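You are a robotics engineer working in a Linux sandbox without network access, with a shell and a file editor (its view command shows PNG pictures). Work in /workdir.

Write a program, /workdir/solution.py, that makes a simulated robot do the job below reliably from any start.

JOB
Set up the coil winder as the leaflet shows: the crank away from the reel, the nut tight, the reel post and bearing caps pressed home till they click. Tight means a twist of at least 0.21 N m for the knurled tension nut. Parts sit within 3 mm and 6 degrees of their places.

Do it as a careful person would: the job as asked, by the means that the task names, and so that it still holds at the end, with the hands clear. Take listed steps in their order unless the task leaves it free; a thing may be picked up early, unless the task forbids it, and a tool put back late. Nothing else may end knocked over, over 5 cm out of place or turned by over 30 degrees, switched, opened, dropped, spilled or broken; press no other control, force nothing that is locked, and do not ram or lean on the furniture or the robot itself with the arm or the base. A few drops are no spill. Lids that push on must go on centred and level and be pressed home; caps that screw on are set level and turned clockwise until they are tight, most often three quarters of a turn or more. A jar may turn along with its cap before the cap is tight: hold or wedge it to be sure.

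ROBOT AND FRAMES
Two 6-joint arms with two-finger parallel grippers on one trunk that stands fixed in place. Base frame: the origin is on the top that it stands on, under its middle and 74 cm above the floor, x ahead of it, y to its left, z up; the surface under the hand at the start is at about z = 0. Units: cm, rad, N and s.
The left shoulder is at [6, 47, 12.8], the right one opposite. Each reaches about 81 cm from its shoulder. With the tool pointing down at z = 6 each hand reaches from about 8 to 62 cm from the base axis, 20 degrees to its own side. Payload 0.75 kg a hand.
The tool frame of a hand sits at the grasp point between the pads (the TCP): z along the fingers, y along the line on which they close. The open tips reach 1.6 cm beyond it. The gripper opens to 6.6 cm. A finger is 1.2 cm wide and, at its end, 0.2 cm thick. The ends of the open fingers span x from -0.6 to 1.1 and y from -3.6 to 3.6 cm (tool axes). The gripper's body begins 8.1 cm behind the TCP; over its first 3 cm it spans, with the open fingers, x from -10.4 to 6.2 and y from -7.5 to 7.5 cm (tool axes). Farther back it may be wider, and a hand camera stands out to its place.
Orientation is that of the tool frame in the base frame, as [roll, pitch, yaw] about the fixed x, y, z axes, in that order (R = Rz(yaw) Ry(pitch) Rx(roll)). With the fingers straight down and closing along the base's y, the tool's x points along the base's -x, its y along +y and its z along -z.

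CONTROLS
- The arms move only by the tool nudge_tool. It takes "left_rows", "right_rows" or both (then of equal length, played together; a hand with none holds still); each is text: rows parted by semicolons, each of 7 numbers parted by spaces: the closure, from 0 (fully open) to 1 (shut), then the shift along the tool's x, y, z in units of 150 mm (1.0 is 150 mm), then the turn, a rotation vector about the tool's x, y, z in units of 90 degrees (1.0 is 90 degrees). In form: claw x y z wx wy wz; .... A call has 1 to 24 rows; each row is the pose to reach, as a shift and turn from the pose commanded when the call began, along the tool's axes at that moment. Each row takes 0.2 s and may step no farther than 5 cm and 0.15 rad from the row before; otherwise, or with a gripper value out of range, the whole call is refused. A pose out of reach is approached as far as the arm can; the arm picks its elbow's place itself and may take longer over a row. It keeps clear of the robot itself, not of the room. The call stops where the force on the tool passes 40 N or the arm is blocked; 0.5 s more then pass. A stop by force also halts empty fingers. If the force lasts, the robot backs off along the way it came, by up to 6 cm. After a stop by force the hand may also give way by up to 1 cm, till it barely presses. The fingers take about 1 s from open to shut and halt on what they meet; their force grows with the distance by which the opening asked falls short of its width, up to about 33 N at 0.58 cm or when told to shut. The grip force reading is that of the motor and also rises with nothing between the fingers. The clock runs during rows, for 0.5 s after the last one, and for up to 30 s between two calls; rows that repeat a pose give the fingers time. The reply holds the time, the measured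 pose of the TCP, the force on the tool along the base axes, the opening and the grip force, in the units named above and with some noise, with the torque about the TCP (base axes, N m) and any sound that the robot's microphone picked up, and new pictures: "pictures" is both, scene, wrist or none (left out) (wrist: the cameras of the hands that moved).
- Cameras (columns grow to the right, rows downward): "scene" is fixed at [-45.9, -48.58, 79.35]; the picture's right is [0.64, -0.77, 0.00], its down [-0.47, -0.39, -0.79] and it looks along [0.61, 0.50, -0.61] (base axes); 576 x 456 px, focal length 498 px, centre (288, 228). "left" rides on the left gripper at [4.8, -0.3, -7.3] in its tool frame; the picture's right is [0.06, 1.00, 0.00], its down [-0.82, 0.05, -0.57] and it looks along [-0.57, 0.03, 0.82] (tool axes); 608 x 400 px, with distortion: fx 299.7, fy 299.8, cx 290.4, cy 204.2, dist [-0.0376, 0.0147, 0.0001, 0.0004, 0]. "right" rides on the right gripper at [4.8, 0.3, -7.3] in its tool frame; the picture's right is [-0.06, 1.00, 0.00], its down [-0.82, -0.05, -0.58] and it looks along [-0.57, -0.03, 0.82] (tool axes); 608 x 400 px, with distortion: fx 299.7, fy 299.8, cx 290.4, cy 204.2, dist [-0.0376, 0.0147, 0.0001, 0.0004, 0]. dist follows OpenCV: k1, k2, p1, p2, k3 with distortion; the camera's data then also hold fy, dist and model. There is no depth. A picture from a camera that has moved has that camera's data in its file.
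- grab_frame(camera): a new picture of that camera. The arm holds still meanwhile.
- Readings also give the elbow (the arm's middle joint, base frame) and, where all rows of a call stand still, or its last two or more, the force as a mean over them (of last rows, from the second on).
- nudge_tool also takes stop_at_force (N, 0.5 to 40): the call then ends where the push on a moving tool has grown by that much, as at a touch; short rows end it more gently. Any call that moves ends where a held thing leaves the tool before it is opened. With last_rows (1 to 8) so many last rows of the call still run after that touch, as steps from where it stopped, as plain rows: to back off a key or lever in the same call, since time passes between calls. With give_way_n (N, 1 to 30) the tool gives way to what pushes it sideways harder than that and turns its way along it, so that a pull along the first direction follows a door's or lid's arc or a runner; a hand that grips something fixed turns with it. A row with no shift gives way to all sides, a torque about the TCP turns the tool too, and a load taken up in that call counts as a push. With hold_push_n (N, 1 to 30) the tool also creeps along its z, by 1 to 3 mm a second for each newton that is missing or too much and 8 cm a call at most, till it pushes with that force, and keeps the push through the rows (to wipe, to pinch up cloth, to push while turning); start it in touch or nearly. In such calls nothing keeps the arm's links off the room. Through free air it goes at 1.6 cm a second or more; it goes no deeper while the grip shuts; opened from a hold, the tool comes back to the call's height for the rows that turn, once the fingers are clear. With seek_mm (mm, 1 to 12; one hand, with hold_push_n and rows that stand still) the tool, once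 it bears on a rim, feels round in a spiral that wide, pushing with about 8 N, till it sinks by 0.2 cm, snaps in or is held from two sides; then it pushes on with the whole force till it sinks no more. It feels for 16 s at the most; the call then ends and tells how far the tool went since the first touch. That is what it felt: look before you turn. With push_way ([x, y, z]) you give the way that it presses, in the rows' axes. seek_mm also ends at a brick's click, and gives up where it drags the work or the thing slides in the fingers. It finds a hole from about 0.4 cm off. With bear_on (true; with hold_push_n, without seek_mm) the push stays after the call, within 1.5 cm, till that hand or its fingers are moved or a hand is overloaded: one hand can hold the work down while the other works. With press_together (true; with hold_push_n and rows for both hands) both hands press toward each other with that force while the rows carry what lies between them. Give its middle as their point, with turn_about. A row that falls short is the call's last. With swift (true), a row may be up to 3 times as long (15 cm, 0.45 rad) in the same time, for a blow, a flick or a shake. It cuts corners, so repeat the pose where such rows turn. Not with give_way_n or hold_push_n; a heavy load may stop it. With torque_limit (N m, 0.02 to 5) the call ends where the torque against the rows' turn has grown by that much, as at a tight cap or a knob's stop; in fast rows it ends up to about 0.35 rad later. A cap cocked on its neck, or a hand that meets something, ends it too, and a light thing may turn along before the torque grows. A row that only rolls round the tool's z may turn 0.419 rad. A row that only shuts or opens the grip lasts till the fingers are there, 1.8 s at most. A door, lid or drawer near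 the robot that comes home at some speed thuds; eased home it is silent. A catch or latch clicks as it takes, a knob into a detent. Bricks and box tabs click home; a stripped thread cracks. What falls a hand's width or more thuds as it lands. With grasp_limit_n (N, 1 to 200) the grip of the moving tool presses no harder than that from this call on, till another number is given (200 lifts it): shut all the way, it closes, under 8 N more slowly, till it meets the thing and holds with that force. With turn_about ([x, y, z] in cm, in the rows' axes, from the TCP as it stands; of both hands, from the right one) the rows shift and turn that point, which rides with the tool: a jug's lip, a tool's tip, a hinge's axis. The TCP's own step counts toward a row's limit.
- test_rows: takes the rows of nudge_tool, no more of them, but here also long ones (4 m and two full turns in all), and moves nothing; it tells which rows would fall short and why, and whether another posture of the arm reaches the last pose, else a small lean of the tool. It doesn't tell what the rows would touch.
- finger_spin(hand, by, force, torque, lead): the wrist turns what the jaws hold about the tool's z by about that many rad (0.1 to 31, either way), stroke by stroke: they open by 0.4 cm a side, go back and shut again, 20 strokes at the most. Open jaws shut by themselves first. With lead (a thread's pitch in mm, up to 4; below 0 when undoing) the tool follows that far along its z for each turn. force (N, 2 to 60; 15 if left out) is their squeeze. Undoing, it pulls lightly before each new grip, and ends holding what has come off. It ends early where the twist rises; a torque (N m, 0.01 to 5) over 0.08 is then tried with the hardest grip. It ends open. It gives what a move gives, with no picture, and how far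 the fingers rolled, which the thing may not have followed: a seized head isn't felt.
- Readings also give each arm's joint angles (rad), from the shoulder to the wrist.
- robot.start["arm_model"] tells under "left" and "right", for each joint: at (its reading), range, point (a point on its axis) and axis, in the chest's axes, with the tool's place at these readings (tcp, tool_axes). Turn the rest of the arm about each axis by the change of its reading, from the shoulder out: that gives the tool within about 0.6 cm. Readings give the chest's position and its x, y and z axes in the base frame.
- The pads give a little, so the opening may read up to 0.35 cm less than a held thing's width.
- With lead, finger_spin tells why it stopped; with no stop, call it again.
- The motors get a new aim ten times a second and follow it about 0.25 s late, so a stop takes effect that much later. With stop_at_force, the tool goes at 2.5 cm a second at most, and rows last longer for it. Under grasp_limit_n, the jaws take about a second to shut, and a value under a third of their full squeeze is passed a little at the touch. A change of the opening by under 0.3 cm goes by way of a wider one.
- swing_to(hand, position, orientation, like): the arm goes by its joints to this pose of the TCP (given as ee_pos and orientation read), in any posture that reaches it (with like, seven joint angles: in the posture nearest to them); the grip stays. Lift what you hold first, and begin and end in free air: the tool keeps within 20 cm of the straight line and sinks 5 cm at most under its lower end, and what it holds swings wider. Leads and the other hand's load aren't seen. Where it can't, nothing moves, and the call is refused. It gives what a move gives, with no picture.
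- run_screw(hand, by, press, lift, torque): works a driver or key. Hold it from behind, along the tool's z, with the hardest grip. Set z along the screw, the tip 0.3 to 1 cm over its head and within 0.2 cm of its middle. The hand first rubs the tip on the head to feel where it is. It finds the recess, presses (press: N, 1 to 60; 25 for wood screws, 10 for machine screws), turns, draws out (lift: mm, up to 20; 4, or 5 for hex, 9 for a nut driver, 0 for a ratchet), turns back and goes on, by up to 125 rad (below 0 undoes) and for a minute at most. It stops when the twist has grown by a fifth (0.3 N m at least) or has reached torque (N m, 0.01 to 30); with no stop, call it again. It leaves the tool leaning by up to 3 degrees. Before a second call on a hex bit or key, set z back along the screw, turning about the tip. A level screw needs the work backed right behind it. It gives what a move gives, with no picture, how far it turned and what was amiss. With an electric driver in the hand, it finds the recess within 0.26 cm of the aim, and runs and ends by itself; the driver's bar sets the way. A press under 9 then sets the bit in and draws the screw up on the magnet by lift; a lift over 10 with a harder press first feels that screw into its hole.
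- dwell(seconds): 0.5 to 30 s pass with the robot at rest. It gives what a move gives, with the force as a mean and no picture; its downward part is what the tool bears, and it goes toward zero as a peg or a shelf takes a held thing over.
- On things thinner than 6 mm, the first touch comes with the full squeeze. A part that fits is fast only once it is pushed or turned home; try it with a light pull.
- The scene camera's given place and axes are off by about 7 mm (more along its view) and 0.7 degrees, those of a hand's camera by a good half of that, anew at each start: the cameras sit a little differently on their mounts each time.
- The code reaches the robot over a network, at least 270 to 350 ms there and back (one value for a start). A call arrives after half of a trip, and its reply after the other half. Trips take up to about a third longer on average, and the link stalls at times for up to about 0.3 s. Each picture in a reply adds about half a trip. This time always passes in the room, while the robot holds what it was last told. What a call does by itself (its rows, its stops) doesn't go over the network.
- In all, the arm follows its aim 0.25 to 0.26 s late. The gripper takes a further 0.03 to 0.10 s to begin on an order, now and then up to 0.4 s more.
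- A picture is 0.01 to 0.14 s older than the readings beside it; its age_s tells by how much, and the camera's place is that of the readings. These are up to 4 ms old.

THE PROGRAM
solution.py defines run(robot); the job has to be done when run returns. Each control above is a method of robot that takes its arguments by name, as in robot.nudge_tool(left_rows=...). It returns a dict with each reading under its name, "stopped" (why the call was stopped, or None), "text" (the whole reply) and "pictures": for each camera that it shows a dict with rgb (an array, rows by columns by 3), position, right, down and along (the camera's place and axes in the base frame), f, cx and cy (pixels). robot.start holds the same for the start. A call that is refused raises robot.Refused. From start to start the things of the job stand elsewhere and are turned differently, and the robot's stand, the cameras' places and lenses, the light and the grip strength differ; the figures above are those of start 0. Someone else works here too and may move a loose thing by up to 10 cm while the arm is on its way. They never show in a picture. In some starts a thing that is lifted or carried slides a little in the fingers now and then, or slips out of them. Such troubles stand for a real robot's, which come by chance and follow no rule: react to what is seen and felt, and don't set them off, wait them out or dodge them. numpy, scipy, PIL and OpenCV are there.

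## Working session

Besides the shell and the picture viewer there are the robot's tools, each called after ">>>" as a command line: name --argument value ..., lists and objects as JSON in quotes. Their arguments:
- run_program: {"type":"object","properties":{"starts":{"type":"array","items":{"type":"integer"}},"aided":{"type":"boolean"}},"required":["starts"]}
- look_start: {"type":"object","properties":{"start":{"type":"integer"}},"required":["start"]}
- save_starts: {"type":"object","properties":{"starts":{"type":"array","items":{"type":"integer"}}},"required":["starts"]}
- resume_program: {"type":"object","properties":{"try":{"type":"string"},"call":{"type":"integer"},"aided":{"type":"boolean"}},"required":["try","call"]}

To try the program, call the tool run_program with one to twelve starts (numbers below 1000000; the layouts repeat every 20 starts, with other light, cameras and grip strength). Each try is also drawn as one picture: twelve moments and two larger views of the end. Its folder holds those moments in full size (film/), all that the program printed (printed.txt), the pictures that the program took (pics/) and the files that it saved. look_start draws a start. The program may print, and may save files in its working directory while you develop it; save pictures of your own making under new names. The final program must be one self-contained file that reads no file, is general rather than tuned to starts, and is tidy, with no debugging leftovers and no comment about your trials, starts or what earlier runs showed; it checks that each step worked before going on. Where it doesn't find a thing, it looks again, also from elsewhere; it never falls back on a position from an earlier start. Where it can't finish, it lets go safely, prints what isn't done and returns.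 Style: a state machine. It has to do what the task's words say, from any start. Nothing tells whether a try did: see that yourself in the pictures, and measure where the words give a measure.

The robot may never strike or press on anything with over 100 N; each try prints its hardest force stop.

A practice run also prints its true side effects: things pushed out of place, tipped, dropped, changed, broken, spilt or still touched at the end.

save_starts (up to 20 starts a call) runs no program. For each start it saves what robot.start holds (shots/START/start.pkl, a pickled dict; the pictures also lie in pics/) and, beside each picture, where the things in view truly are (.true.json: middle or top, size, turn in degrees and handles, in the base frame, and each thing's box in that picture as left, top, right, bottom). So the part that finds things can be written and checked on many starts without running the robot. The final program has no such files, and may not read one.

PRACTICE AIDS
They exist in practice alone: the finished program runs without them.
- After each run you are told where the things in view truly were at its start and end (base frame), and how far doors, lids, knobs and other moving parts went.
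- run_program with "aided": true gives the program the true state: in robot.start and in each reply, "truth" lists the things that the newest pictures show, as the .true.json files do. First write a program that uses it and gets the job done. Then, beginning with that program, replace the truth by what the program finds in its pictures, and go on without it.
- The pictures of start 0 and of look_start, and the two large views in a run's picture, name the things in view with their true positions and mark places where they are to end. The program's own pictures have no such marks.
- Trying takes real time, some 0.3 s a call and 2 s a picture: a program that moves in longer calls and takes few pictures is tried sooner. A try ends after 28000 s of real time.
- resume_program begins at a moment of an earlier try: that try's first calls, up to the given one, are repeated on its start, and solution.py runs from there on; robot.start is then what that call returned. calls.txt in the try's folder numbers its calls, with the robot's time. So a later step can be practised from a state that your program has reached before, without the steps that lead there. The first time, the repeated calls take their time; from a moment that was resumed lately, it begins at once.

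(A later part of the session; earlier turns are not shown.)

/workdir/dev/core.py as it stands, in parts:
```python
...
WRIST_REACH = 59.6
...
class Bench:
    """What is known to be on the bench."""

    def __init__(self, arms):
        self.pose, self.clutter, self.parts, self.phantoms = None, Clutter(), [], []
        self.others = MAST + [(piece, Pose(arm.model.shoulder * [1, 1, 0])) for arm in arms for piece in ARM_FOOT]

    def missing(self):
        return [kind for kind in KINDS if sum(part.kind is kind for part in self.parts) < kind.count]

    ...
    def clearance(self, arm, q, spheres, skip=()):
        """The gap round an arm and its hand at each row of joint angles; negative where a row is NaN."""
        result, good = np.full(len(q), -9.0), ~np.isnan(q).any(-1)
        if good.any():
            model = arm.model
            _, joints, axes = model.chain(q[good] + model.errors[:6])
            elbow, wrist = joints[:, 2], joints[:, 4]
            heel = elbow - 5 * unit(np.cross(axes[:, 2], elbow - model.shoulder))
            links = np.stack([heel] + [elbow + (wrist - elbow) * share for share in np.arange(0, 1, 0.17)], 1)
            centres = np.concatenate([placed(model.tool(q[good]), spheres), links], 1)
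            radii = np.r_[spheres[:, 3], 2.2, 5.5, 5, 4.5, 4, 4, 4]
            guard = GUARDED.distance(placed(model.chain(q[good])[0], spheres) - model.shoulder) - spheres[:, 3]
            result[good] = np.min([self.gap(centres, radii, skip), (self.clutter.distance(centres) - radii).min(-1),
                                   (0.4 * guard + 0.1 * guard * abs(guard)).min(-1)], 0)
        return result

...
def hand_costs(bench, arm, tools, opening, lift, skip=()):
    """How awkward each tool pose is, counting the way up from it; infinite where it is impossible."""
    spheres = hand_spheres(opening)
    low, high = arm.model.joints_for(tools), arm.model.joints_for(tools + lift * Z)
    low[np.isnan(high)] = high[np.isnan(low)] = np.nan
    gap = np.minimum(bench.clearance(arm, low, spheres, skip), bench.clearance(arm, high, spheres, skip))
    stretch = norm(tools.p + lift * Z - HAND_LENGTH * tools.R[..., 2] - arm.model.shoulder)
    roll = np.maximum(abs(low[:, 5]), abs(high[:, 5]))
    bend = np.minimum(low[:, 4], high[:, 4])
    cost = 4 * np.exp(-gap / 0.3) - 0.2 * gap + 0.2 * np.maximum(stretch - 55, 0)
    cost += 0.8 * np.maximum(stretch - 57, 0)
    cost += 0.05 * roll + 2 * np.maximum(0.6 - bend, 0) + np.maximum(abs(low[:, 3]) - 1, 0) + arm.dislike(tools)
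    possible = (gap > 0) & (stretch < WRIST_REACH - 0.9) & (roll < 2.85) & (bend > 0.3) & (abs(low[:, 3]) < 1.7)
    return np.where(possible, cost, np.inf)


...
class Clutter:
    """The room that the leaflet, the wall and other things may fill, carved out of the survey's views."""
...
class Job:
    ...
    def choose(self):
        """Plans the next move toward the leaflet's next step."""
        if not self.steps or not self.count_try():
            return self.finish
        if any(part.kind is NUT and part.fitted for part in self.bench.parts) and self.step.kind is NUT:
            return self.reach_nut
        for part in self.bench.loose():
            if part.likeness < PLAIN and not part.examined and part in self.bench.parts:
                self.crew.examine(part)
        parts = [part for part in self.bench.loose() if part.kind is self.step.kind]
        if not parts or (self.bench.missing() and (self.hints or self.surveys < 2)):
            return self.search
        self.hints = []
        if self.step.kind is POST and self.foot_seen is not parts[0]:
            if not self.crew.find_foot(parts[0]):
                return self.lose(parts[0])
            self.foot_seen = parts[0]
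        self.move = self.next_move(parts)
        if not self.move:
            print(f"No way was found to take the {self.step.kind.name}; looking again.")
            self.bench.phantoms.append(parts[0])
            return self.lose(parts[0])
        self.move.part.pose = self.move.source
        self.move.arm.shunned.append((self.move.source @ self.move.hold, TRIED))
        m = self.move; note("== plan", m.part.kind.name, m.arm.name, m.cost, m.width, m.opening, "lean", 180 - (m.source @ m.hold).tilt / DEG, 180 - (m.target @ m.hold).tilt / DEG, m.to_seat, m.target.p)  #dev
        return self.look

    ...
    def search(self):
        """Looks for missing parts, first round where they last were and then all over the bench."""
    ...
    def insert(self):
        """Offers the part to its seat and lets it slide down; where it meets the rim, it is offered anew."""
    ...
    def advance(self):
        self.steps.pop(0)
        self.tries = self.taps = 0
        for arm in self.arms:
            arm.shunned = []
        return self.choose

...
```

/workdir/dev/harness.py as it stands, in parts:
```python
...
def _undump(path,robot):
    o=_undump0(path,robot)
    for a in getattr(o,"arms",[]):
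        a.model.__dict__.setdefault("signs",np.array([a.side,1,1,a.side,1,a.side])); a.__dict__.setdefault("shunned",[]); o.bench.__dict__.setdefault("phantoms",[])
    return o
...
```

```bash
cd /workdir && python3 - <<'E'
import sys; sys.path.insert(0,'dev'); from sub import *
S('g_bench','''        self.pose, self.clutter, self.parts, self.phantoms = None, Clutter(), [], []
''','''        self.pose, self.clutter, self.parts, self.phantoms = None, Clutter(), [], []
        self.leeway = 0.0
''')
S('g_bench','''    """What is known to be on the bench."""''','''    """What is known to be on the bench. `leeway` is taken off the hand's margins where a part is hemmed in."""''')
S('g_bench','''(0.4 * guard + 0.1 * guard * abs(guard)).min(-1)], 0)
        return result''','''(0.4 * guard + 0.1 * guard * abs(guard)).min(-1)], 0)
        return result + self.leeway''')
S('h_plan','''    possible = (gap > 0) & (stretch < WRIST_REACH - 0.9) & (roll < 2.85) & (bend > 0.3) & (abs(low[:, 3]) < 1.7)
    return np.where(possible, cost, np.inf)''','''    possible = (gap > 0) & (stretch < WRIST_REACH - 0.9) & (roll < 2.85) & (abs(low[:, 3]) < 1.7)
    return np.where(possible & (bend > 0.3 - bench.leeway / 4), cost, np.inf)''')
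S('k_job','''            self.bench.phantoms.append(parts[0])
''','''            self.bench.phantoms.append(parts[0])
            self.bench.leeway = min(self.bench.leeway + 0.25, 0.5)
''')
S('k_job','''        self.tries = self.taps = 0
        for arm''','''        self.tries = self.taps = self.bench.leeway = 0
        for arm''')
sub('dev/harness.py',('o.bench.__dict__.setdefault("phantoms",[])','o.bench.__dict__.setdefault("phantoms",[]); o.bench.__dict__.setdefault("leeway",0)'))
E
./sk 028 | cut -c1-260; ./nut 028 | cut -c1-200; ./n 028_start78 76 260 "plate\|asked\|has [wcbkr]\|has guide r\|settled" | cut -c1-150 | sed 's/held \[.*\] \[/held [/' | head -90
```

```text
60 
61 328 collar: | 0.43 0.26 -0.08; 
62 628 mandrel: | 0.27 0.10; 
63 
64 
66 192 post: | 1.29 -0.06; 
70 216 post: | 1.43 | 1.45 | 1.45 1.28 -0.08; 
73 
74 85 pin: | 1.62 | 1.55 | 1.43 0.67 0.05; 560 upright: | 1.54 | 1.83 | 1.37 0.00; 
77 254 post: | 1.44 | 1.22 0.04; 578 upright: | 1.47 1.49 | 0.11; 
78 43 pin: | 0.91 0.91 0.89; 92 pin: | 2.48 | 2.81 2.70; 145 pin: | 1.44 0.65 0.60; 
79 
60 t6.11 z9 op2.77 n15 turn498 last9 0.35/0.35 True; zmax 11 opmin 2.82
61 t6.11 z9 op2.79 n4 turn170 last56 0.09/0.08 False; t6.24 z9 op2.79 n10 turn336 last18 0.37/0.37 True; zmax 11 opmin 2.81
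62 t6.24 z8 op2.79 n7 turn177 last15 0.38/0.40 True; zmax 10 opmin 2.83
63 zmax 0 opmin 
64 t5.98 z12 op2.87 n10 turn342 last18 0.36/0.38 True; zmax 12 opmin 2.81
66 t6.11 z10 op2.79 n7 turn290 last45 0.04/0.09 False; t6.37 z13 op2.84 n8 turn267 last55 0.08/0.02 False; t6.50 z11 op2.89 n5 turn48 last7 0.38/0.36 True; zmax 13 opmin 2.81
70 t6.24 z9 op2.80 n6 turn150 last15 0.36/0.39 True; zmax 12 opmin 2.82
73 zmax 0 opmin 
74 t6.24 z10 op2.88 n3 turn133 last51 0.07/0.06 False; t6.63 z10 op2.81 n7 turn215 last18 0.37/0.35 True; zmax 12 opmin 2.79
77 t6.24 z10 op2.79 n8 turn241 last18 0.36/0.37 True; zmax 12 opmin 2.81
78 t6.11 z9 op2.81 n9 turn385 last45 0.03/0.05 False; t6.24 z11 op2.87 n6 turn80 last14 0.34/0.37 True; zmax 11 opmin 2.81
79 t6.11 z10 op2.78 n10 turn352 last16 0.37/0.38 True; zmax 11 opmin 2.80
76 184s sunk 0.89 [-0.25 -1.13 8.93 -0.26 -0.13 0.13] [2.3, -4.6, 9.8] 0
81 194s pressed [-0.92 -0.73 8.54 -0.12 -0.04 -0.09] [-4.3, 7.8, 4.0] 0
85 200s check 0.33 61 [-0.05 -0. -4.65 -1.89 -2.39 0.02] T[13.33 14.98 -1.] y-40.0 t90
88 212s check 0.14 201 [-0.24 0.22 5.3 -2.71 -1.8 -0.03] T[13.33 14.98 -1.] y-40.0 t90
88 212s lose guide pin [31.07 1.5 3.1]
92 225s has guide pin 0.89 [42.93 30.2 2.3] 0.01 T[2.71 0.99 0.] y-1.0 t0
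92 225s has guide pin 0.83 [32.06 2.87 3.] 90.00 T[3.38 1.35 -0.02] y-40.0 t90
92 225s == plan guide pin left 0.22 1.20 2.80 lean 0.01 0.00 True [31.07 1.5 0.8]
93 239s look 0.75 90 [0.37 0.05 -0. -0. 0. -0.] T[2.34 0.94 0.] y-1.0 t0
100 248s between 0.76 90 [-0.32 0.11 -0. -0. -0. 0.] T[2.34 0.94 0.] y-1.0 t0
102 251s closed 1.10 24.30 [-0.33 0.18 0.11 0.04 0.26 -0.07]
105 260s expected T[3.66 1.72 0.04] y-129.0 t0 lean 0.50 [0.01 -0. -1.] 1.10
105 260s held [0.27 0.26 0.8 0.64 0.84 0.84 0.96 0.96 0.65 0.66 0.74 0.74 0.53 0.56 0.33 0.37 0.4 0.42 0.35 0.35 0.45 0.41 0.41 0.41 0.31 0.35 0.18 0.
111 266s sunk 2.48 [-2.74 -1.71 24.8 -0.11 0.13 -0.15] [-5.2, 8.5, 7.3] 0
114 270s expected T[4.51 1.88 2.12] y-126.0 t6 lean 0.52 [0.01 0. -1.] 1.09
114 270s held [0.55 0.52 0.64 0.61 0.61 0.7 0.62 0.64 0.31 0.38 0.58 0.52 0.56 0.52 0.63 0.55 0.46 0.49 0.39 0.45 0.28 0.25 0.3 0.34 0.32 0.3 0.27 0.2
120 277s sunk 2.81 [-1.65 -0.35 28.07 -0.02 -0. -0.24] [-2.2, 3.0, 11.6] 0
124 285s sunk 2.70 [-1.24 -0.44 26.96 -0.05 -0.13 -0.01] [4.3, -11.4, 17.3] 0
126 288s SETBACK insert the guide pin did not go into its seat
128 292s expected T[4.66 1.33 3.67] y-153.0 t7 lean 0.71 [-0.01 0.01 -1.] 1.05
128 292s held [0.27 0.34 0.34 0.36 0.42 0.49 0.37 0.35 0.52 0.57 0.59 0.66 0.69 0.62 0.67 0.56 0.51 0.43 0.44 0.32 0.24 0.24 0.21 0.2 0.15 0.2 0.27 0.
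129 293s expected T[4.16 0.98 10.41] y-152.0 t8 lean 0.30 [0. 0. -1.] 1.05
129 293s held [0.42 0.37 0.53 0.54 0.6 0.64 0.67 0.73 0.64 0.67 0.6 0.58 0.36 0.56 0.24 0.26 0.16 0.18 0.14 0.12 0.14 0.17 0.21 0.21 0.15 0.08 0.07 0.
139 304s set down -1.01
145 319s examined guide pin 0.00 guide pin 0.84 [23.35 4.61 4.7]
145 319s == plan guide pin left 0.27 1.20 2.80 lean 0.01 0.00 True [31.07 1.5 0.8]
146 335s look 0.88 90 [-0.03 0.1 -0. 0. -0. 0.] T[3.51 0.76 0.02] y-153.0 t0
153 344s between 0.77 90 [-0.03 -0.25 -0. 0. -0. 0.] T[3.51 0.76 0.02] y-153.0 t0
155 347s closed 1.09 24.20 [-0.34 -0.8 -0.4 0.38 -0.08 0.08]
157 354s expected T[2.91 1.05 -0.24] y-31.0 t1 lean 0.30 [-0. -0.01 -1.] 1.09
157 354s held [0.39 0.43 0.67 0.67 0.64 0.64 0.82 0.84 0.66 0.66 0.49 0.53 0.26 0.31 0.31 0.27 0.36 0.23 0.42 0.44 0.4 0.37 0.37 0.36 0.28 0.32 0.37 0
167 365s sunk 1.44 [0.5 2.2 14.37 0.15 0.11 0.01] [-5.1, 9.3, 11.2] 0
175 377s sunk 0.65 [7.69 8.46 6.47 0.89 0.03 0.48] [3.2, -1.5, 16.5] 0
179 385s sunk 0.60 [7.79 8.67 5.97 0.98 -0.04 0.43] [-0.5, 6.9, 15.3] 0
186 398s pressed [6.75 8.86 3.44 0.8 0.1 0.49] [2.8, -4.7, 10.2] 0
190 405s check 0.68 59 [0.01 -0.02 0.74 -0.17 -0.04 -0.05] T[3.33 0.98 0.] y-33.0 t0
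190 405s == plan guide pin left 5.73 1.20 2.80 lean 45.00 45.00 True [31.06 -5.5 0.8]
191 419s look 0.37 69 [-0.3 1.67 0. 0. -0. -5.7] T[0.03 8.27 -0.02] y-86.0 t90
191 419s lose guide pin [32.06 2.87 3.]
196 436s has guide pin 0.82 [31.87 3.67 3.] 89.99 T[3.31 0.32 -0.02] y-86.0 t90
196 436s == plan guide pin left 8.57 1.20 2.80 lean 0.01 0.00 False [10.34 8.29 0.6]
197 446s look 0.89 84 [0.14 -0.11 0. 0. -0. 0.02] T[3.17 0.42 -0.02] y-86.0 t90
204 456s between 0.91 82 [-0.24 0.02 0. -0. 0. 0.07] T[3.17 0.42 -0.02] y-86.0 t90
206 459s closed 1.09 24.20 [0.25 -0.05 -0.52 -0.27 -0. 0.15]
208 465s expected T[3.33 1.06 0.21] y-110.0 t90 lean 0.63 [0. -0.01 -1.] 1.03
208 465s held [0.36 0.35 0.37 0.4 0.78 0.76 0.9 0.9 0.81 0.82 0.68 0.62 0.59 0.63 0.59 0.6 0.61 0.61 0.57 0.64 0.59 0.58 0.52 0.49 0.54 0.51 0.51 0.08
214 472s set down -0.00
217 476s == plan guide pin right 2.80 1.20 2.80 lean 35.00 55.00 True [31.06 -5.5 0.8]
220 488s look 0.00 85 [4.01 1.32 0. -0. -0. -4.44] T[2.66 56.33 -0.] y-90.0 t90
220 488s lose guide pin [12.5 7.5 0.6]
226 515s has guide pin 0.75 [12.84 13. 0.6] 90.00 T[2.65 1.02 -0.02] y-90.0 t90
226 515s == plan guide pin left 4.67 1.20 2.80 lean 35.00 55.00 False [23. -6. 2.4]
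227 523s look 0.94 84 [0.16 0.03 -0. 0. 0. 0.48] T[2.49 1.18 -0.02] y-90.0 t90
234 534s between 0.58 90 [0.06 0.09 0. 0. -0. -0.17] T[2.49 1.18 -0.02] y-90.0 t90
236 537s closed 1.08 24.30 [-0.36 -0.47 -0.55 -0.05 -0.03 -0.5]
239 546s expected T[3.3 0.5 -0.17] y20.0 t180 lean 54.46 [-0.7 -0.41 -0.58] 1.04
239 546s held [0.53 0.11 0.59 0.41 0.78 0.79 0.8 0.83 0.76 0.66 0.64 0.62 0.34 0.53 0.12 0.2 0.12 0.27 0.07 0.28 0.05 0.27 0.08 0.27 0.05 0.18 0.06 0.
245 553s set down 0.04
248 558s == plan guide pin right -0.67 1.20 2.80 lean 0.00 0.00 True [31.06 -5.5 0.8]
250 569s look 0.90 90 [0.9 -1.63 -0. 0. -0. 0.] T[3.1 1.63 0.] y19.0 t180
257 578s between 0.73 90 [-0.11 -0.2 -0. 0. -0. -0.] T[3.1 1.63 0.] y19.0 t180
259 581s closed 1.07 24.00 [0.06 0.02 -1.83 -0.11 0.05 0.09]
```

```bash
cd /workdir && ./n 028_start78 43 76 "found\|asked\|sightings" | sed 's/held \[.*\] \[/held [/'; cat dev/ins.py; ./py dev/ins.py 028_start78 55 72; ./n 028_start78 157 161 | sed 's/held \[.*\] \[/held [/';  ./py dev/ins.py 028_start78 157 180
```

```text
43 119s plate [26.66 -2.09 2.4] -0.09 [0.12 0.14 0.2 0.07 0.11 0.03]
43 119s == plan guide pin left -0.69 1.20 2.80 lean 0.01 0.00 True [31.07 1.5 0.8]
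46 139s look 0.81 90 [0.14 0.16 -0. 0. -0. 0.] T[2.6 0.25 0.01] y-71.0 t0
53 147s between 0.70 90 [0.29 -0.05 -0. -0. -0. 0.] T[2.6 0.25 0.01] y-71.0 t0
55 150s closed 1.05 24.10 [-1.24 -0.53 -1.56 0.39 0.07 -0.26]
57 156s expected T[3.13 0.77 0.3] y2.0 t0 lean 0.34 [-0. -0.01 -1.] 1.05
57 156s held [-1.58 0.08 4.75 -0.
58 158s expected T[1.4 0.79 5.35] y2.0 t0 lean 0.13 [-0. -0. -1.] 1.05
58 158s held [-0.59 0.06 1.73 
58 158s plate 0.97 70 [0.08 -0.04 0.01 0. 0. 0.02]
62 162s settled [0.2 -0.62 0.84 -0.14 -0.11 -0.07]
68 168s sunk 0.91 [-0.16 -0.13 9.13 -0.01 -0.1 -0.09] [-3.2, 6.8, 4.5] 0
72 176s sunk 0.91 [-0.05 -1.02 9.12 -0.24 -0.17 0.02] [3.8, -6.0, 9.7] 0
76 184s sunk 0.89 [-0.25 -1.13 8.93 -0.26 -0.13 0.13] [2.3, -4.6, 9.8] 0
from lg import *
run=sys.argv[1]; a,b=int(sys.argv[2]),int(sys.argv[3]); L=readlog(run)
f=[f for f in sorted(glob.glob(f'/workdir/runs/{run}/ck/*insert.pkl')) if int(os.path.basename(f)[:4])<=a][-1]; j=core.undump(f,None); arm=j.move.arm; h=arm.name
for i in range(a,b+1):
    n,k,r=L[i]; arm.read(r); row=np.array(k.get(h+'_rows','0 0 0 0 0 0 0').split(';')[-1].split(),float)
    print(i,((arm.tool@arm.held).minus(j.seat)*MM).round(1),'cmd',(arm.tool.R@row[1:4]*150).round(1),'F',r[h+'_force'],r.get('heard',''),arm.q.round(2) if i==a else '')
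157 354s expected T[2.91 1.05 -0.24] y-31.0 t1 lean 0.30 [-0. -0.01 -1.] 1.09
157 354s held [-0.13 0.34 -0.
157 354s plate 0.95 68 [-0.07 -0.04 0. 0. -0. 0.03]
161 358s settled [1.81 -3.25 5.79 -1.14 -0.61 0.34]
157 [-0.6  0.3 36.4 -0.2 -0.1 -0.3] cmd [-22.6  79.7 -32.2] F [-4.7, 6.1, 0.7]  [ 1.06  0.61  1.13 -0.01  1.38  1.95]
158 [ 0.  -1.  29.1 -0.2 -0.1 -0. ] cmd [ -1.2   1.2 -11.3] F [0.9, -2.2, 3.8]  
159 [ 0.9 -2.7 27.  -0.8 -0.3 -0.1] cmd [-0.   0.4 -4.3] F [4.4, -7.5, 8.1]  
160 [ 0.7 -3.  26.6 -0.8 -0.3 -0.1] cmd [-0.6  1.6 -4.5] F [2.4, -4.8, 8.6]  
161 [ 2.3 -4.2 24.3 -1.1 -0.6  0.3] cmd [ 0.1  0.7 -5.3] F [1.4, -4.2, 9.4]  
162 [ 3.8 -1.  23.9 -0.6 -0.6  0.4] cmd [-1.   1.1  1.5] F [-1.0, 3.9, 5.9]  
163 [ 4.1  2.  22.6  0.2 -0.2  0.7] cmd [-1.5  0.3 -1.9] F [-1.5, 6.2, 5.9]  
164 [ 0.5  4.  16.9  0.6  0.3  0.2] cmd [ 0.7 -1.2  5.5] F [4.4, -6.4, 1.4]  
165 [-0.3  3.1 14.5  0.4  0.3 -0.1] cmd [  0.4   1.3 -11.7] F [2.1, -3.3, 11.0]  
166 [ 0.2  2.7 14.5  0.3  0.1  0. ] cmd [ 0.2 -1.5 -1.6] F [-0.4, -0.4, 12.5]  
167 [ 0.4  2.3 14.4  0.2  0.1  0. ] cmd [-0.3  0.2 -0.8] F [-5.1, 9.3, 11.2]  
168 [ 3.   5.7 13.3  0.8  0.1  0.2] cmd [0.7 3.5 5.6] F [8.1, -11.8, 8.7]  
169 [ 3.9  8.7 13.1  1.2  0.3  0.5] cmd [ 2.8  2.6 -1.5] F [-1.2, 3.0, 4.0]  
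170 [ 5.4  7.1 12.2  0.7  0.   0.6] cmd [-3.  -7.6  2.7] F [-0.1, 5.8, 5.7]  
171 [ 5.7  6.8 12.1  0.7  0.   0.6] cmd [-0.7  1.  -7.9] F [-0.6, 6.2, 14.1]  
172 [ 6.5  7.6 11.2  0.8 -0.   0.7] cmd [-1.4  2.6 -3.6] F [4.8, -2.7, 16.5]  
173 [7.6 9.5 7.2 1.1 0.1 0.9] cmd [ 1.  -1.9  1.8] F [-1.1, 6.3, 7.6]  
174 [7.8 9.3 6.8 1.1 0.  0.7] cmd [-0.6  1.  -5.1] F [4.4, -3.2, 16.9]  
175 [7.7 9.1 6.4 0.9 0.  0.5] cmd [-0.7  1.3 -2.3] F [3.2, -1.5, 16.5]  
176 [7.6 9.9 6.  1.  0.  0.1] cmd [9.2 8.2 5.2] F [6.0, -11.3, 9.8]  
177 [ 7.4 10.1  6.   1.1  0.1  0.4] cmd [ 0.1  0.5 -0.7] F [-3.4, 5.1, 5.1]  
178 [ 7.8  9.6  6.1  1.  -0.   0.4] cmd [ -6.4 -13.4   6.5] F [-0.6, 7.2, 7.1]  
179 [ 7.8  9.4  5.9  1.  -0.   0.4] cmd [ -3.    5.1 -13.1] F [-0.5, 6.9, 15.3]  
180 [ 7.5 10.2  5.5  1.1  0.1  0.1] cmd [8.8 9.2 4.5] F [-0.4, 0.1, 9.2]  Traceback (most recent call last):
  File "/workdir/dev/ins.py", line 3, in <module>
    f=[f for f in sorted(glob.glob(f'/workdir/runs/{run}/ck/*insert.pkl')) if int(os.path.basename(f)[:4])<=a][-1]; j=core.undump(f,None); arm=j.move.arm; h=arm.name
      ~~~~~~~~~~~~~~~~~~~~~~~~~~~~~~~~~~~~~~~~~~~~~~~~~~~~~~~~~~~~~~~~~~~~~~~~~~~~~~~~~~~~~~~~~~~~~~~~~~~~~~~~^^^^
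IndexError: list index out of range
```

```bash
cd /workdir && W=260 ./n 028_start78 57 58; d=runs/028_start78/dbg; python3 - <<'E'
import cv2,glob,numpy as np
fs=sorted(glob.glob('/workdir/runs/028_start78/dbg/005[378]*'))+glob.glob('/workdir/runs/028_start78/dbg/0105*')
ims=[cv2.resize(cv2.imread(f)[330:730,400:860],None,fx=1.4,fy=1.4) for f in fs]; print(fs)
cv2.imwrite('/workdir/v/m.jpg',np.vstack([np.hstack(ims[:2]),np.hstack(ims[2:4])]))
E
sed -n 1,95p src/i_find.py; sed -n '/^def fit_shape/,$p' src/b_camera.py
```

```text
57 156s expected T[3.13 0.77 0.3] y2.0 t0 lean 0.34 [-0. -0.01 -1.] 1.05
57 156s held [0.33 0.4 0.37 0.36 0.45 0.47 0.57 0.59 0.5 0.5 0.64 0.59 0.35 0.29 0.51 0.47 0.5 0.48 0.49 0.55 0.53 0.52 0.58 0.54 0.53 0.46 0.45 0.4] [-1.58 0.08 4.75 -0.21 0.21 -0.]
58 158s expected T[1.4 0.79 5.35] y2.0 t0 lean 0.13 [-0. -0. -1.] 1.05
58 158s held [0.64 0.63 0.6 0.57 0.57 0.57 0.55 0.48 0.67 0.67 0.36 0.43 0.49 0.45 0.35 0.35 0.53 0.46 0.45 0.45 0.41 0.42 0.43 0.39 0.3 0.39 0.34 0.32] [-0.59 0.06 1.73 -0.06 0.45 0.01]
58 158s plate 0.97 70 [0.08 -0.04 0.01 0. 0. 0.02]
['/workdir/runs/028_start78/dbg/0053_01_between_guide_pin.jpg', '/workdir/runs/028_start78/dbg/0057_02_held_guide_pin.jpg', '/workdir/runs/028_start78/dbg/0058_03_held_guide_pin.jpg', '/workdir/runs/028_start78/dbg/0105_08_held_guide_pin.jpg']


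# -------------------------------------------------------------------------------- finding the parts

CELL = 1 / 3
LEVELS = 0.8 * np.arange(1, 10)
BENCH_AREA = ((-6, -62), (58, 62))
ON_FLOOR = np.array([1, 1, 0.004, 0.0005, 0.0005, 0.3])
IN_HAND = np.array([0.07, 0.07, 0.04, 0.007, 0.007, 0.007])


def floor_grid(area, cell=CELL):
    (x0, y0), (x1, y1) = area
    return np.stack(np.broadcast_arrays(np.arange(x0, x1, cell)[:, None], np.arange(y0, y1, cell), 0.0), -1)


def votes(views, colours, points, unseen=0.0):
    """For each colour the share of the views, near ones counting more, in which each point has it."""
    total, weight = np.float32(0.02 * unseen), np.float32(0.02)
    for view in views:
        local = view.local(points).astype(np.float32)
        pixels = view.lens.project(local).astype(np.float32)
        nearness = (sample(view.free, pixels) == 255) * (local[..., 2] > 2) * (900 / (local ** 2).sum(-1))
        total = total + nearness / 255 * np.array([sample(view.colours[colour], pixels) for colour in colours])
        weight = weight + nearness
    return total / weight


def template(kind, up):
    """Level slices that are positive in a resting part and negative round it."""
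    reach = math.ceil(kind.solid.radius + 1.5)
    grid = floor_grid(((-reach, -reach), (reach + CELL / 2, reach + CELL / 2))) + LEVELS[:, None, None, None] * Z
    inside = kind.solid.distance(kind.resting(up, (0, 0, 0)).inv()(grid)) < 0.05
    inside = inside[inside.any((1, 2))]
    around = np.array([abs(CELL * ndimage.distance_transform_edt(~level) - 1) < 0.5 for level in inside])
    return (inside / inside.sum() - 0.8 * around / around.sum()).astype(np.float32)


def guesses(kind, up, agreed, floor, vacant, most):
    """Poses in which a part may rest, from where the views agree on its colour."""
    slices = template(kind, up)
    middle = np.subtract(slices.shape[1:], 1) / 2
    yaws = np.arange(0, 1 if kind.turns > 2 and up is Z else 180, 12)
    for flip in (0,) if kind.reversible or abs(up[2]) == 1 else (0, 180):
        turns = [cv2.getRotationMatrix2D(middle, float(yaw + flip), 1) for yaw in yaws]
        scores = np.array([sum(cv2.filter2D(level, -1, cv2.warpAffine(shape, turn, shape.shape))
                               for level, shape in zip(agreed, slices)) for turn in turns])
        best = scores.max(0) * vacant
        peaks = np.argwhere((best == ndimage.maximum_filter(best, 7)) & (best > 0.1))
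        for i, j in sorted(peaks, key=lambda peak: -best[tuple(peak)])[:most]:
            yield kind.resting(up, floor[i, j], (yaws[scores[:, i, j].argmax()] + flip) * DEG)


def views_of(bench, part, views, most=6, share=0.5):
    """The nearest views that show a good share of a part."""
    points, hidden = part.pose(part.kind.solid.inner), bench.hider(part)
    near = sorted(views, key=lambda view: norm(view.pose.p - part.middle))
    shown = (view for view in near if view.shows(points).mean() > share and hidden(points, view).mean() < 1 - share)
    return list(itertools.islice(shown, most))


def spill(part, view):
    """The share of the band round a part's outline that has the part's colour too."""
    corners = cv2.convexHull(view.project(part.corners).astype(np.float32))[:, 0]
    sides = np.roll(corners, -1, 0) - corners
    band = corners + sides * np.array([0.2, 0.5, 0.8])[:, None, None] + 4 * unit(sides)[:, ::-1] * [1, -1]
    return np.average(sample(view.colours[part.kind.colour], band).mean(0), weights=norm(sides) + 1e-6) / 255


def likeness(kind, fit, views):
    """From 0 to 1, how well both the edges and the colour of a fitted part agree with the views."""
    share = votes(views, [kind.colour], fit.pose(kind.solid.inner)).mean()
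    if kind.colour not in ("brass", "blue", "orange"):
        return float(fit.support * ramp(share, 0.03, 0.3))
    return float(fit.support * ramp(share, 0.1, 0.65) * (1 - np.mean([spill(Part(kind, fit.pose), view) for view in views])))


def best_fit(bench, part, views, spread=0.0, reaches=(6, 3, 2), sigma=ON_FLOOR, toll=0.0):
    """Fits a resting part from starts up to `spread` cm off, at a toll for each cm; gives its likeness and the fit."""
    steps = [np.zeros(6)]
    if spread:
        steps += [np.r_[shift, 0, 0, 0] for shift in circle(spread, count=6)]
        if part.kind.turns == 2 or part.pose.tilt > 0.5:
            steps += [np.r_[0, 0, 0, 0, 0, spread * turn] for turn in (-0.8, -0.4, 0.4, 0.8)]
    fits = [fit_shape(part.kind.solid, Pose(part.middle).moved(step) @ Pose(-part.middle) @ part.pose,
                      views, sigma, reaches, bench.hider(part)) for step in steps]
    return max(((likeness(part.kind, fit, views), fit) for fit in fits),
               key=lambda pair: pair[0] - toll * norm(pair[1].pose.p - part.pose.p))


def floor_sigma(part):
    """How a resting part may differ from its pose, as far as a view from above can tell."""
    return ON_FLOOR * [1, 1, 1, 1, 1, 0.001 if part.kind.turns > 2 and part.pose.tilt < 0.5 else 1]


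def fit_shape(shape, guess, views, sigma, reaches=(4, 2), hidden=None, axes=np.eye(3), start=None):
    """Fits a shape's edges to views. `sigma` tells how far, along and about `axes`, `guess` may be off."""
    both = np.kron(np.eye(2), axes)
    stiffness = both @ np.diag(np.asarray(sigma, float) ** -2) @ both.T
    pose, support, count, information = start or guess, 0.0, 0, np.zeros((6, 6))
    for reach in reaches:
        matches = [match_edges(shape, pose, view, reach, hidden) for view in views]
        offsets, heights, slope = (np.concatenate(parts) for parts in zip(*matches))
        count = len(offsets)
        if count < 8:
            return Fit(pose, 0.0, count, np.zeros((6, 6)))
        trust = np.where(heights > MIN_EDGE, heights / (heights + 12), 0)
        trust *= heights / (heights.max(1, keepdims=True) + 1e-9)
        strayed, step = pose.minus(guess), np.zeros(6)
        for spread in np.geomspace(0.7 * reach, max(0.2 * reach, 0.6), 6):
            misses = offsets - (slope @ step)[:, None]
            weights = trust * np.exp(-0.5 * (misses / spread) ** 2)
            weights /= (weights.sum(1, keepdims=True) + 0.3) * max(spread, 0.8) ** 2
            information = slope.T @ (slope * weights.sum(1)[:, None])
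            pull = slope.T @ (weights * misses).sum(1) - stiffness @ (strayed + step)
            step += np.linalg.solve(information + stiffness, pull)
        support = edge_support(((abs(misses) < max(0.2 * reach, 1.0)) & (trust > 0.1)).any(1), slope)
        pose = pose.moved(step)
    return Fit(pose, support, count, information)
```

View /workdir/v/m.jpg

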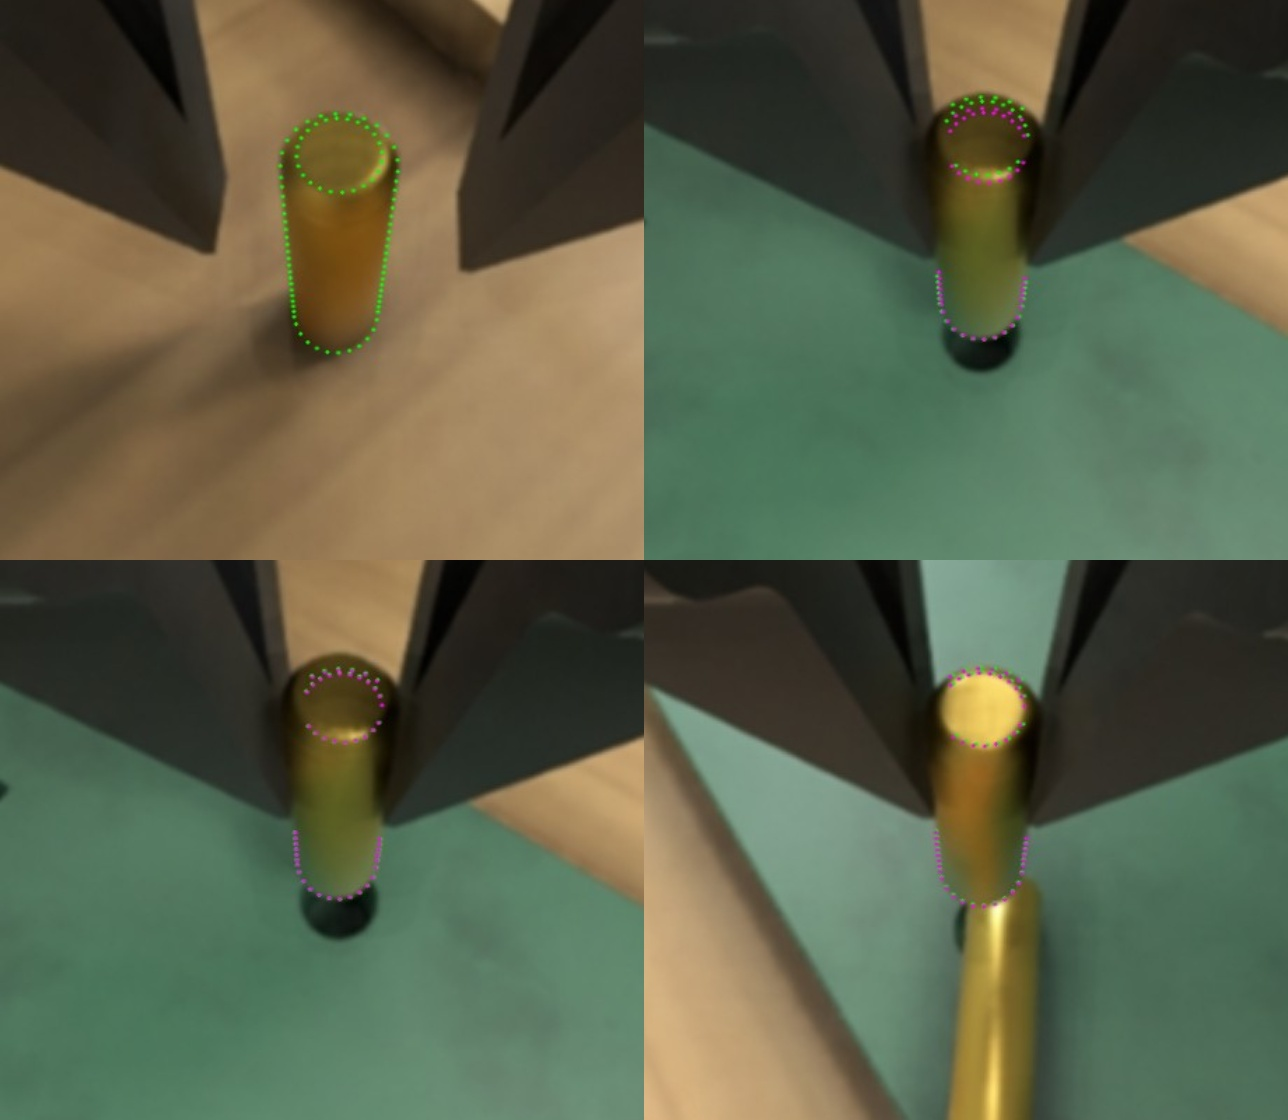

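```bash
cd /workdir && cat > dev/slides.py <<'E'
import re,glob,sys,numpy as np
R=[]
for f in sorted(sum([glob.glob(f'/workdir/runs/{a}*/notes.txt') for a in sys.argv[1:]],[])):
    k=None; r=f.split('/')[-2].replace('_start',':'); first=True
    for l in open(f):
        w=l.split()
        if len(w)<4: continue
        if w[2]=='==': k=re.search(r'plan (.*) (left|right)',l)[1].split()[-1]; first=True
        if w[2]=='expected':
            m=re.search(r'T\[(.*?)\].* t(\S+) lean (\S+)',l); z=float(m[1].split()[2]) if m else 0; t=m and m[2]; lean=m and m[3]
        if w[2]=='held':
            s=np.array(l.split('[')[1].split(']')[0].split(),float)
            if len(s)<20: continue
            u=s[6:8].max(); s[6:8]=0; R.append((s.max()+.12-u,u,(s.argmax()//2-3)*2.5,z,k,r,w[0],t,lean,first)); first=False
R.sort(reverse=True); print(len(R))
for x in R:
    if x[0]>0.06 or abs(x[3])>2.5 and x[-1]: print('%.2f %.2f %5.1f %5.1f'%x[:4],*x[4:])
E
./py dev/slides.py 02
```

```text
640
0.58 0.42   2.5  -2.3 upright 024:13 597 1 54.02 True
0.55 0.41   2.5  -1.8 upright 024:13 608 1 54.13 False
0.55 0.36   2.5  -3.1 upright 024:13 637 1 54.42 False
0.55 0.34  15.0 -15.5 upright 027:15 604 1 0.63 True
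0.53 0.41   2.5  -2.1 upright 024:13 619 1 53.95 False
0.44 0.42   5.0  -1.2 disc 028:66 247 1 0.37 True
0.44 0.37   7.5   3.7 pin 028:78 128 7 0.71 False
0.39 0.48   2.5  -4.1 upright 028:62 551 0 0.11 True
0.36 0.49  25.0 -21.8 upright 028:77 591 1 0.25 True
0.34 0.60   2.5  -4.5 roller 024:15 126 2 0.41 True
0.34 0.49   5.0  -4.7 upright 027:9 578 1 10.13 True
0.32 0.52   2.5  -2.0 roller 027:7 125 1 0.26 True
0.31 0.43  15.0 -14.8 pin 023:9 58 0 0.13 True
0.29 0.47   2.5  -1.3 post 028:66 204 0 0.26 True
0.24 0.71   5.0   0.6 pin 024:13 91 177 54.41 True
0.24 0.55   2.5   5.3 pin 028:78 58 0 0.13 False
0.21 0.74   7.5  -2.4 pin 023:13 153 179 53.28 False
0.21 0.65   2.5  -2.5 roller 027:12 127 1 0.43 True
0.20 0.63   7.5  -5.0 upright 027:16 535 0 0.34 True
0.19 0.70  -2.5   1.4 upright 024:10 575 1 44.76 True
0.19 0.81  -2.5  -0.2 pin 027:5 93 1 20.43 True
0.19 0.52  -2.5  -0.2 nut 023:1 290 1 19.64 True
0.18 0.64  -2.5   2.1 pin 028:78 114 6 0.52 False
0.18 0.51  -2.5   1.7 post 024:2 316 3 0.27 False
0.17 0.70  -2.5   0.3 upright 028:70 590 0 44.57 True
0.17 0.59   5.0   0.3 pin 028:78 57 0 0.34 True
0.17 0.57   2.5   0.0 cap 024:19 607 0 19.87 True
0.16 0.68   5.0   0.1 upright 024:4 534 0 19.83 True
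0.16 0.67   2.5   0.2 mandrel 027:29 634 9 0.10 True
0.15 0.76  -2.5  -0.0 cap 028:78 775 0 0.34 True
0.15 0.75   2.5  -0.7 roller 028:62 139 0 0.14 True
0.15 0.72  -5.0   0.2 pin 028:66 93 0 0.20 True
0.15 0.30  -7.5 -19.6 upright 027:15 552 3 35.26 True
0.14 0.86   5.0  -0.7 collar 024:17 473 0 0.06 True
0.14 0.83   2.5   0.6 collar 027:7 318 0 0.37 True
0.14 0.82   2.5   0.2 collar 028:77 410 1 0.19 True
0.14 0.69   2.5   0.2 collar 028:64 323 1 0.47 True
0.14 0.65   5.0   0.5 pin 027:7 60 0 0.59 True
0.14 0.80   2.5  -5.1 upright 027:16 568 0 19.85 True
0.13 0.84   2.5   0.3 collar 024:2 503 0 0.08 True
0.13 0.83   2.5   0.5 collar 023:1 262 0 0.25 True
0.13 0.83   2.5  -0.0 collar 023:12 258 0 0.56 True
0.13 0.83  -2.5   0.6 pin 023:11 148 179 54.87 True
0.13 0.82   2.5  -0.2 roller 027:16 164 1 0.24 True
0.13 0.70   2.5   0.0 disc 023:18 194 0 0.17 True
0.12 0.84   5.0  -0.5 collar 027:1 322 0 0.26 True
0.12 0.84   2.5   0.3 pin 027:7 92 1 10.49 True
0.12 0.83   5.0  -1.2 roller 024:2 197 0 0.32 True
0.12 0.82   2.5   0.2 roller 028:64 122 0 0.21 True
0.12 0.81   2.5   0.5 collar 028:74 370 0 0.21 True
0.12 0.65   2.5  -0.4 upright 024:0 571 1 19.63 True
0.12 0.50   2.5   1.5 post 024:2 326 4 1.04 False
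0.11 0.82   5.0  -0.1 pin 023:6 54 1 0.07 True
0.11 0.85   2.5   0.4 pin 024:14 112 1 10.14 True
0.11 0.81   2.5   0.4 collar 027:16 330 0 0.14 True
0.11 0.80  -2.5   0.5 pin 024:0 87 0 20.60 True
0.11 0.77  -5.0   0.7 pin 027:16 91 0 0.02 True
0.11 0.76   2.5  -0.0 collar 027:29 364 0 0.13 True
0.11 0.67  -5.0  -0.4 nut 024:17 508 0 0.19 True
0.11 0.66   5.0   0.1 mandrel 024:17 743 8 0.13 True
0.11 0.60   2.5  -1.6 post 028:61 212 1 0.43 True
0.11 0.50   2.5  -0.5 roller 023:6 136 1 35.48 False
0.10 0.83   5.0   0.1 collar 024:6 326 1 0.23 True
0.10 0.83   2.5  -0.0 collar 023:16 270 0 0.03 True
0.10 0.70  -2.5   0.2 pin 023:12 79 0 0.29 True
0.10 0.48   5.0   1.0 post 023:4 183 6 0.20 False
0.10 0.45  -7.5   0.8 nut 024:14 423 0 19.49 True
0.10 0.84   2.5   0.1 collar 024:13 345 0 0.11 True
0.10 0.84  -2.5   0.0 pin 024:10 96 1 34.70 True
0.10 0.78   2.5   0.5 collar 023:18 272 0 0.09 True
0.10 0.78  -5.0   0.5 pin 028:78 261 180 0.24 True
0.10 0.71   2.5  -0.9 upright 028:66 595 1 19.36 True
0.10 0.71  -2.5   0.4 pin 024:0 56 1 0.19 True
0.10 0.64   2.5   0.2 mandrel 028:60 580 8 0.04 True
0.10 0.50  -2.5   0.1 nut 024:13 379 0 0.02 True
0.10 0.32  -7.5   1.3 disc 023:15 261 22 0.35 False
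0.09 0.83   2.5  -0.4 roller 023:16 136 0 0.10 True
0.09 0.89   5.0  -0.3 pin 024:2 166 1 54.49 True
0.09 0.86   2.5   0.2 pin 027:35 87 1 10.62 True
0.09 0.85   2.5  -0.3 roller 028:79 122 0 0.41 True
0.09 0.81   2.5   0.2 collar 024:4 309 0 0.13 True
0.09 0.80   2.5  -0.3 post 024:17 296 1 44.08 False
0.09 0.79   2.5  -0.0 pin 023:16 54 0 0.24 True
0.09 0.79   2.5  -0.4 post 024:17 274 1 44.81 True
0.09 0.74   5.0  -0.0 mandrel 027:11 606 9 0.15 True
0.09 0.67   5.0   0.7 mandrel 027:5 609 8 0.10 True
0.09 0.64  -2.5   0.2 nut 024:6 364 0 0.20 True
0.08 0.85   2.5   0.5 roller 027:16 124 0 0.47 True
0.08 0.84   2.5  -0.7 upright 028:60 518 1 0.38 True
0.08 0.83  -2.5  -0.2 pin 028:78 239 180 54.46 True
0.08 0.72   5.0   0.0 mandrel 023:12 476 8 0.10 True
0.08 0.72  -2.5   0.5 pin 023:18 79 1 10.53 True
0.08 0.58  -2.5  -0.5 roller 023:6 141 1 36.31 False
0.08 0.87   2.5  -0.2 pin 028:74 97 0 9.96 True
0.08 0.86   2.5   0.4 collar 027:12 351 0 0.13 True
0.08 0.81   5.0   0.8 roller 023:11 205 0 0.42 True
0.08 0.78   5.0  -0.1 roller 024:19 153 0 0.09 True
0.08 0.77   5.0  -0.5 pin 027:12 91 0 0.40 True
0.08 0.76   2.5  -1.0 post 023:16 168 0 0.32 True
0.08 0.64   5.0   0.1 mandrel 028:66 626 9 0.20 True
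0.08 0.62  -2.5  -0.1 mandrel 028:70 645 8 0.19 True
0.07 0.86   2.5  -0.0 collar 027:2 390 0 0.10 True
0.07 0.86  -2.5  -0.3 cap 023:16 549 0 0.10 True
0.07 0.83   2.5   0.5 roller 027:9 190 0 10.15 True
0.07 0.72   5.0   0.0 pin 023:4 55 0 0.13 True
0.07 0.91   2.5  -0.1 roller 023:11 176 0 0.09 True
0.07 0.90  -2.5   0.2 pin 028:60 87 0 20.22 True
0.07 0.81   5.0  -0.3 upright 027:7 547 1 20.40 True
0.07 0.81  -2.5  -0.7 pin 024:15 84 1 10.08 True
0.07 0.80   2.5  -0.4 cap 024:13 729 0 10.43 True
0.07 0.79   2.5  -0.3 upright 027:1 564 0 19.85 True
0.07 0.76   5.0  -0.0 pin 028:70 73 0 10.23 True
0.07 0.76  -5.0   0.2 nut 028:74 412 0 20.01 True
0.07 0.75   5.0  -0.3 upright 024:17 708 0 20.42 True
0.07 0.67  -2.5   0.3 pin 027:8 93 1 10.03 True
0.06 0.87   2.5   0.4 roller 024:4 123 0 0.20 True
0.06 0.87   2.5  -0.6 roller 028:79 158 0 0.25 True
0.06 0.86  -2.5  -0.4 pin 028:63 89 1 19.61 True
0.06 0.84   5.0   0.6 roller 023:12 134 0 10.33 True
0.06 0.84   5.0   0.3 roller 024:17 179 1 0.47 True
0.06 0.84  -2.5   0.4 cap 023:12 527 1 0.23 True
0.06 0.84  -5.0   0.3 cap 028:66 688 1 0.45 True
0.06 0.83   5.0  -0.1 disc 027:29 281 2 0.20 True
0.06 0.83   2.5   0.1 roller 028:60 163 0 0.56 True
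0.06 0.73   2.5  10.4 pin 028:78 129 8 0.30 False
0.06 0.73   2.5  -0.4 post 024:6 210 1 0.05 True
0.06 0.73   2.5  -1.1 roller 027:2 148 0 0.31 True
0.06 0.71  -2.5  -0.3 post 027:29 243 1 0.07 True
0.06 0.70   2.5   0.4 pin 028:66 60 1 0.18 True
0.06 0.70   2.5  -0.1 post 023:18 165 1 0.25 True
0.06 0.69  -2.5  -1.7 post 027:1 198 0 0.41 True
0.06 0.69  -5.0   0.3 nut 024:17 521 0 0.37 False
0.06 0.59  -2.5   0.1 roller 023:6 147 2 36.94 False
0.06 0.57   2.5   0.2 nut 023:18 298 0 0.17 True
0.04 0.68   2.5  -2.8 pin 023:13 139 177 54.02 True
```

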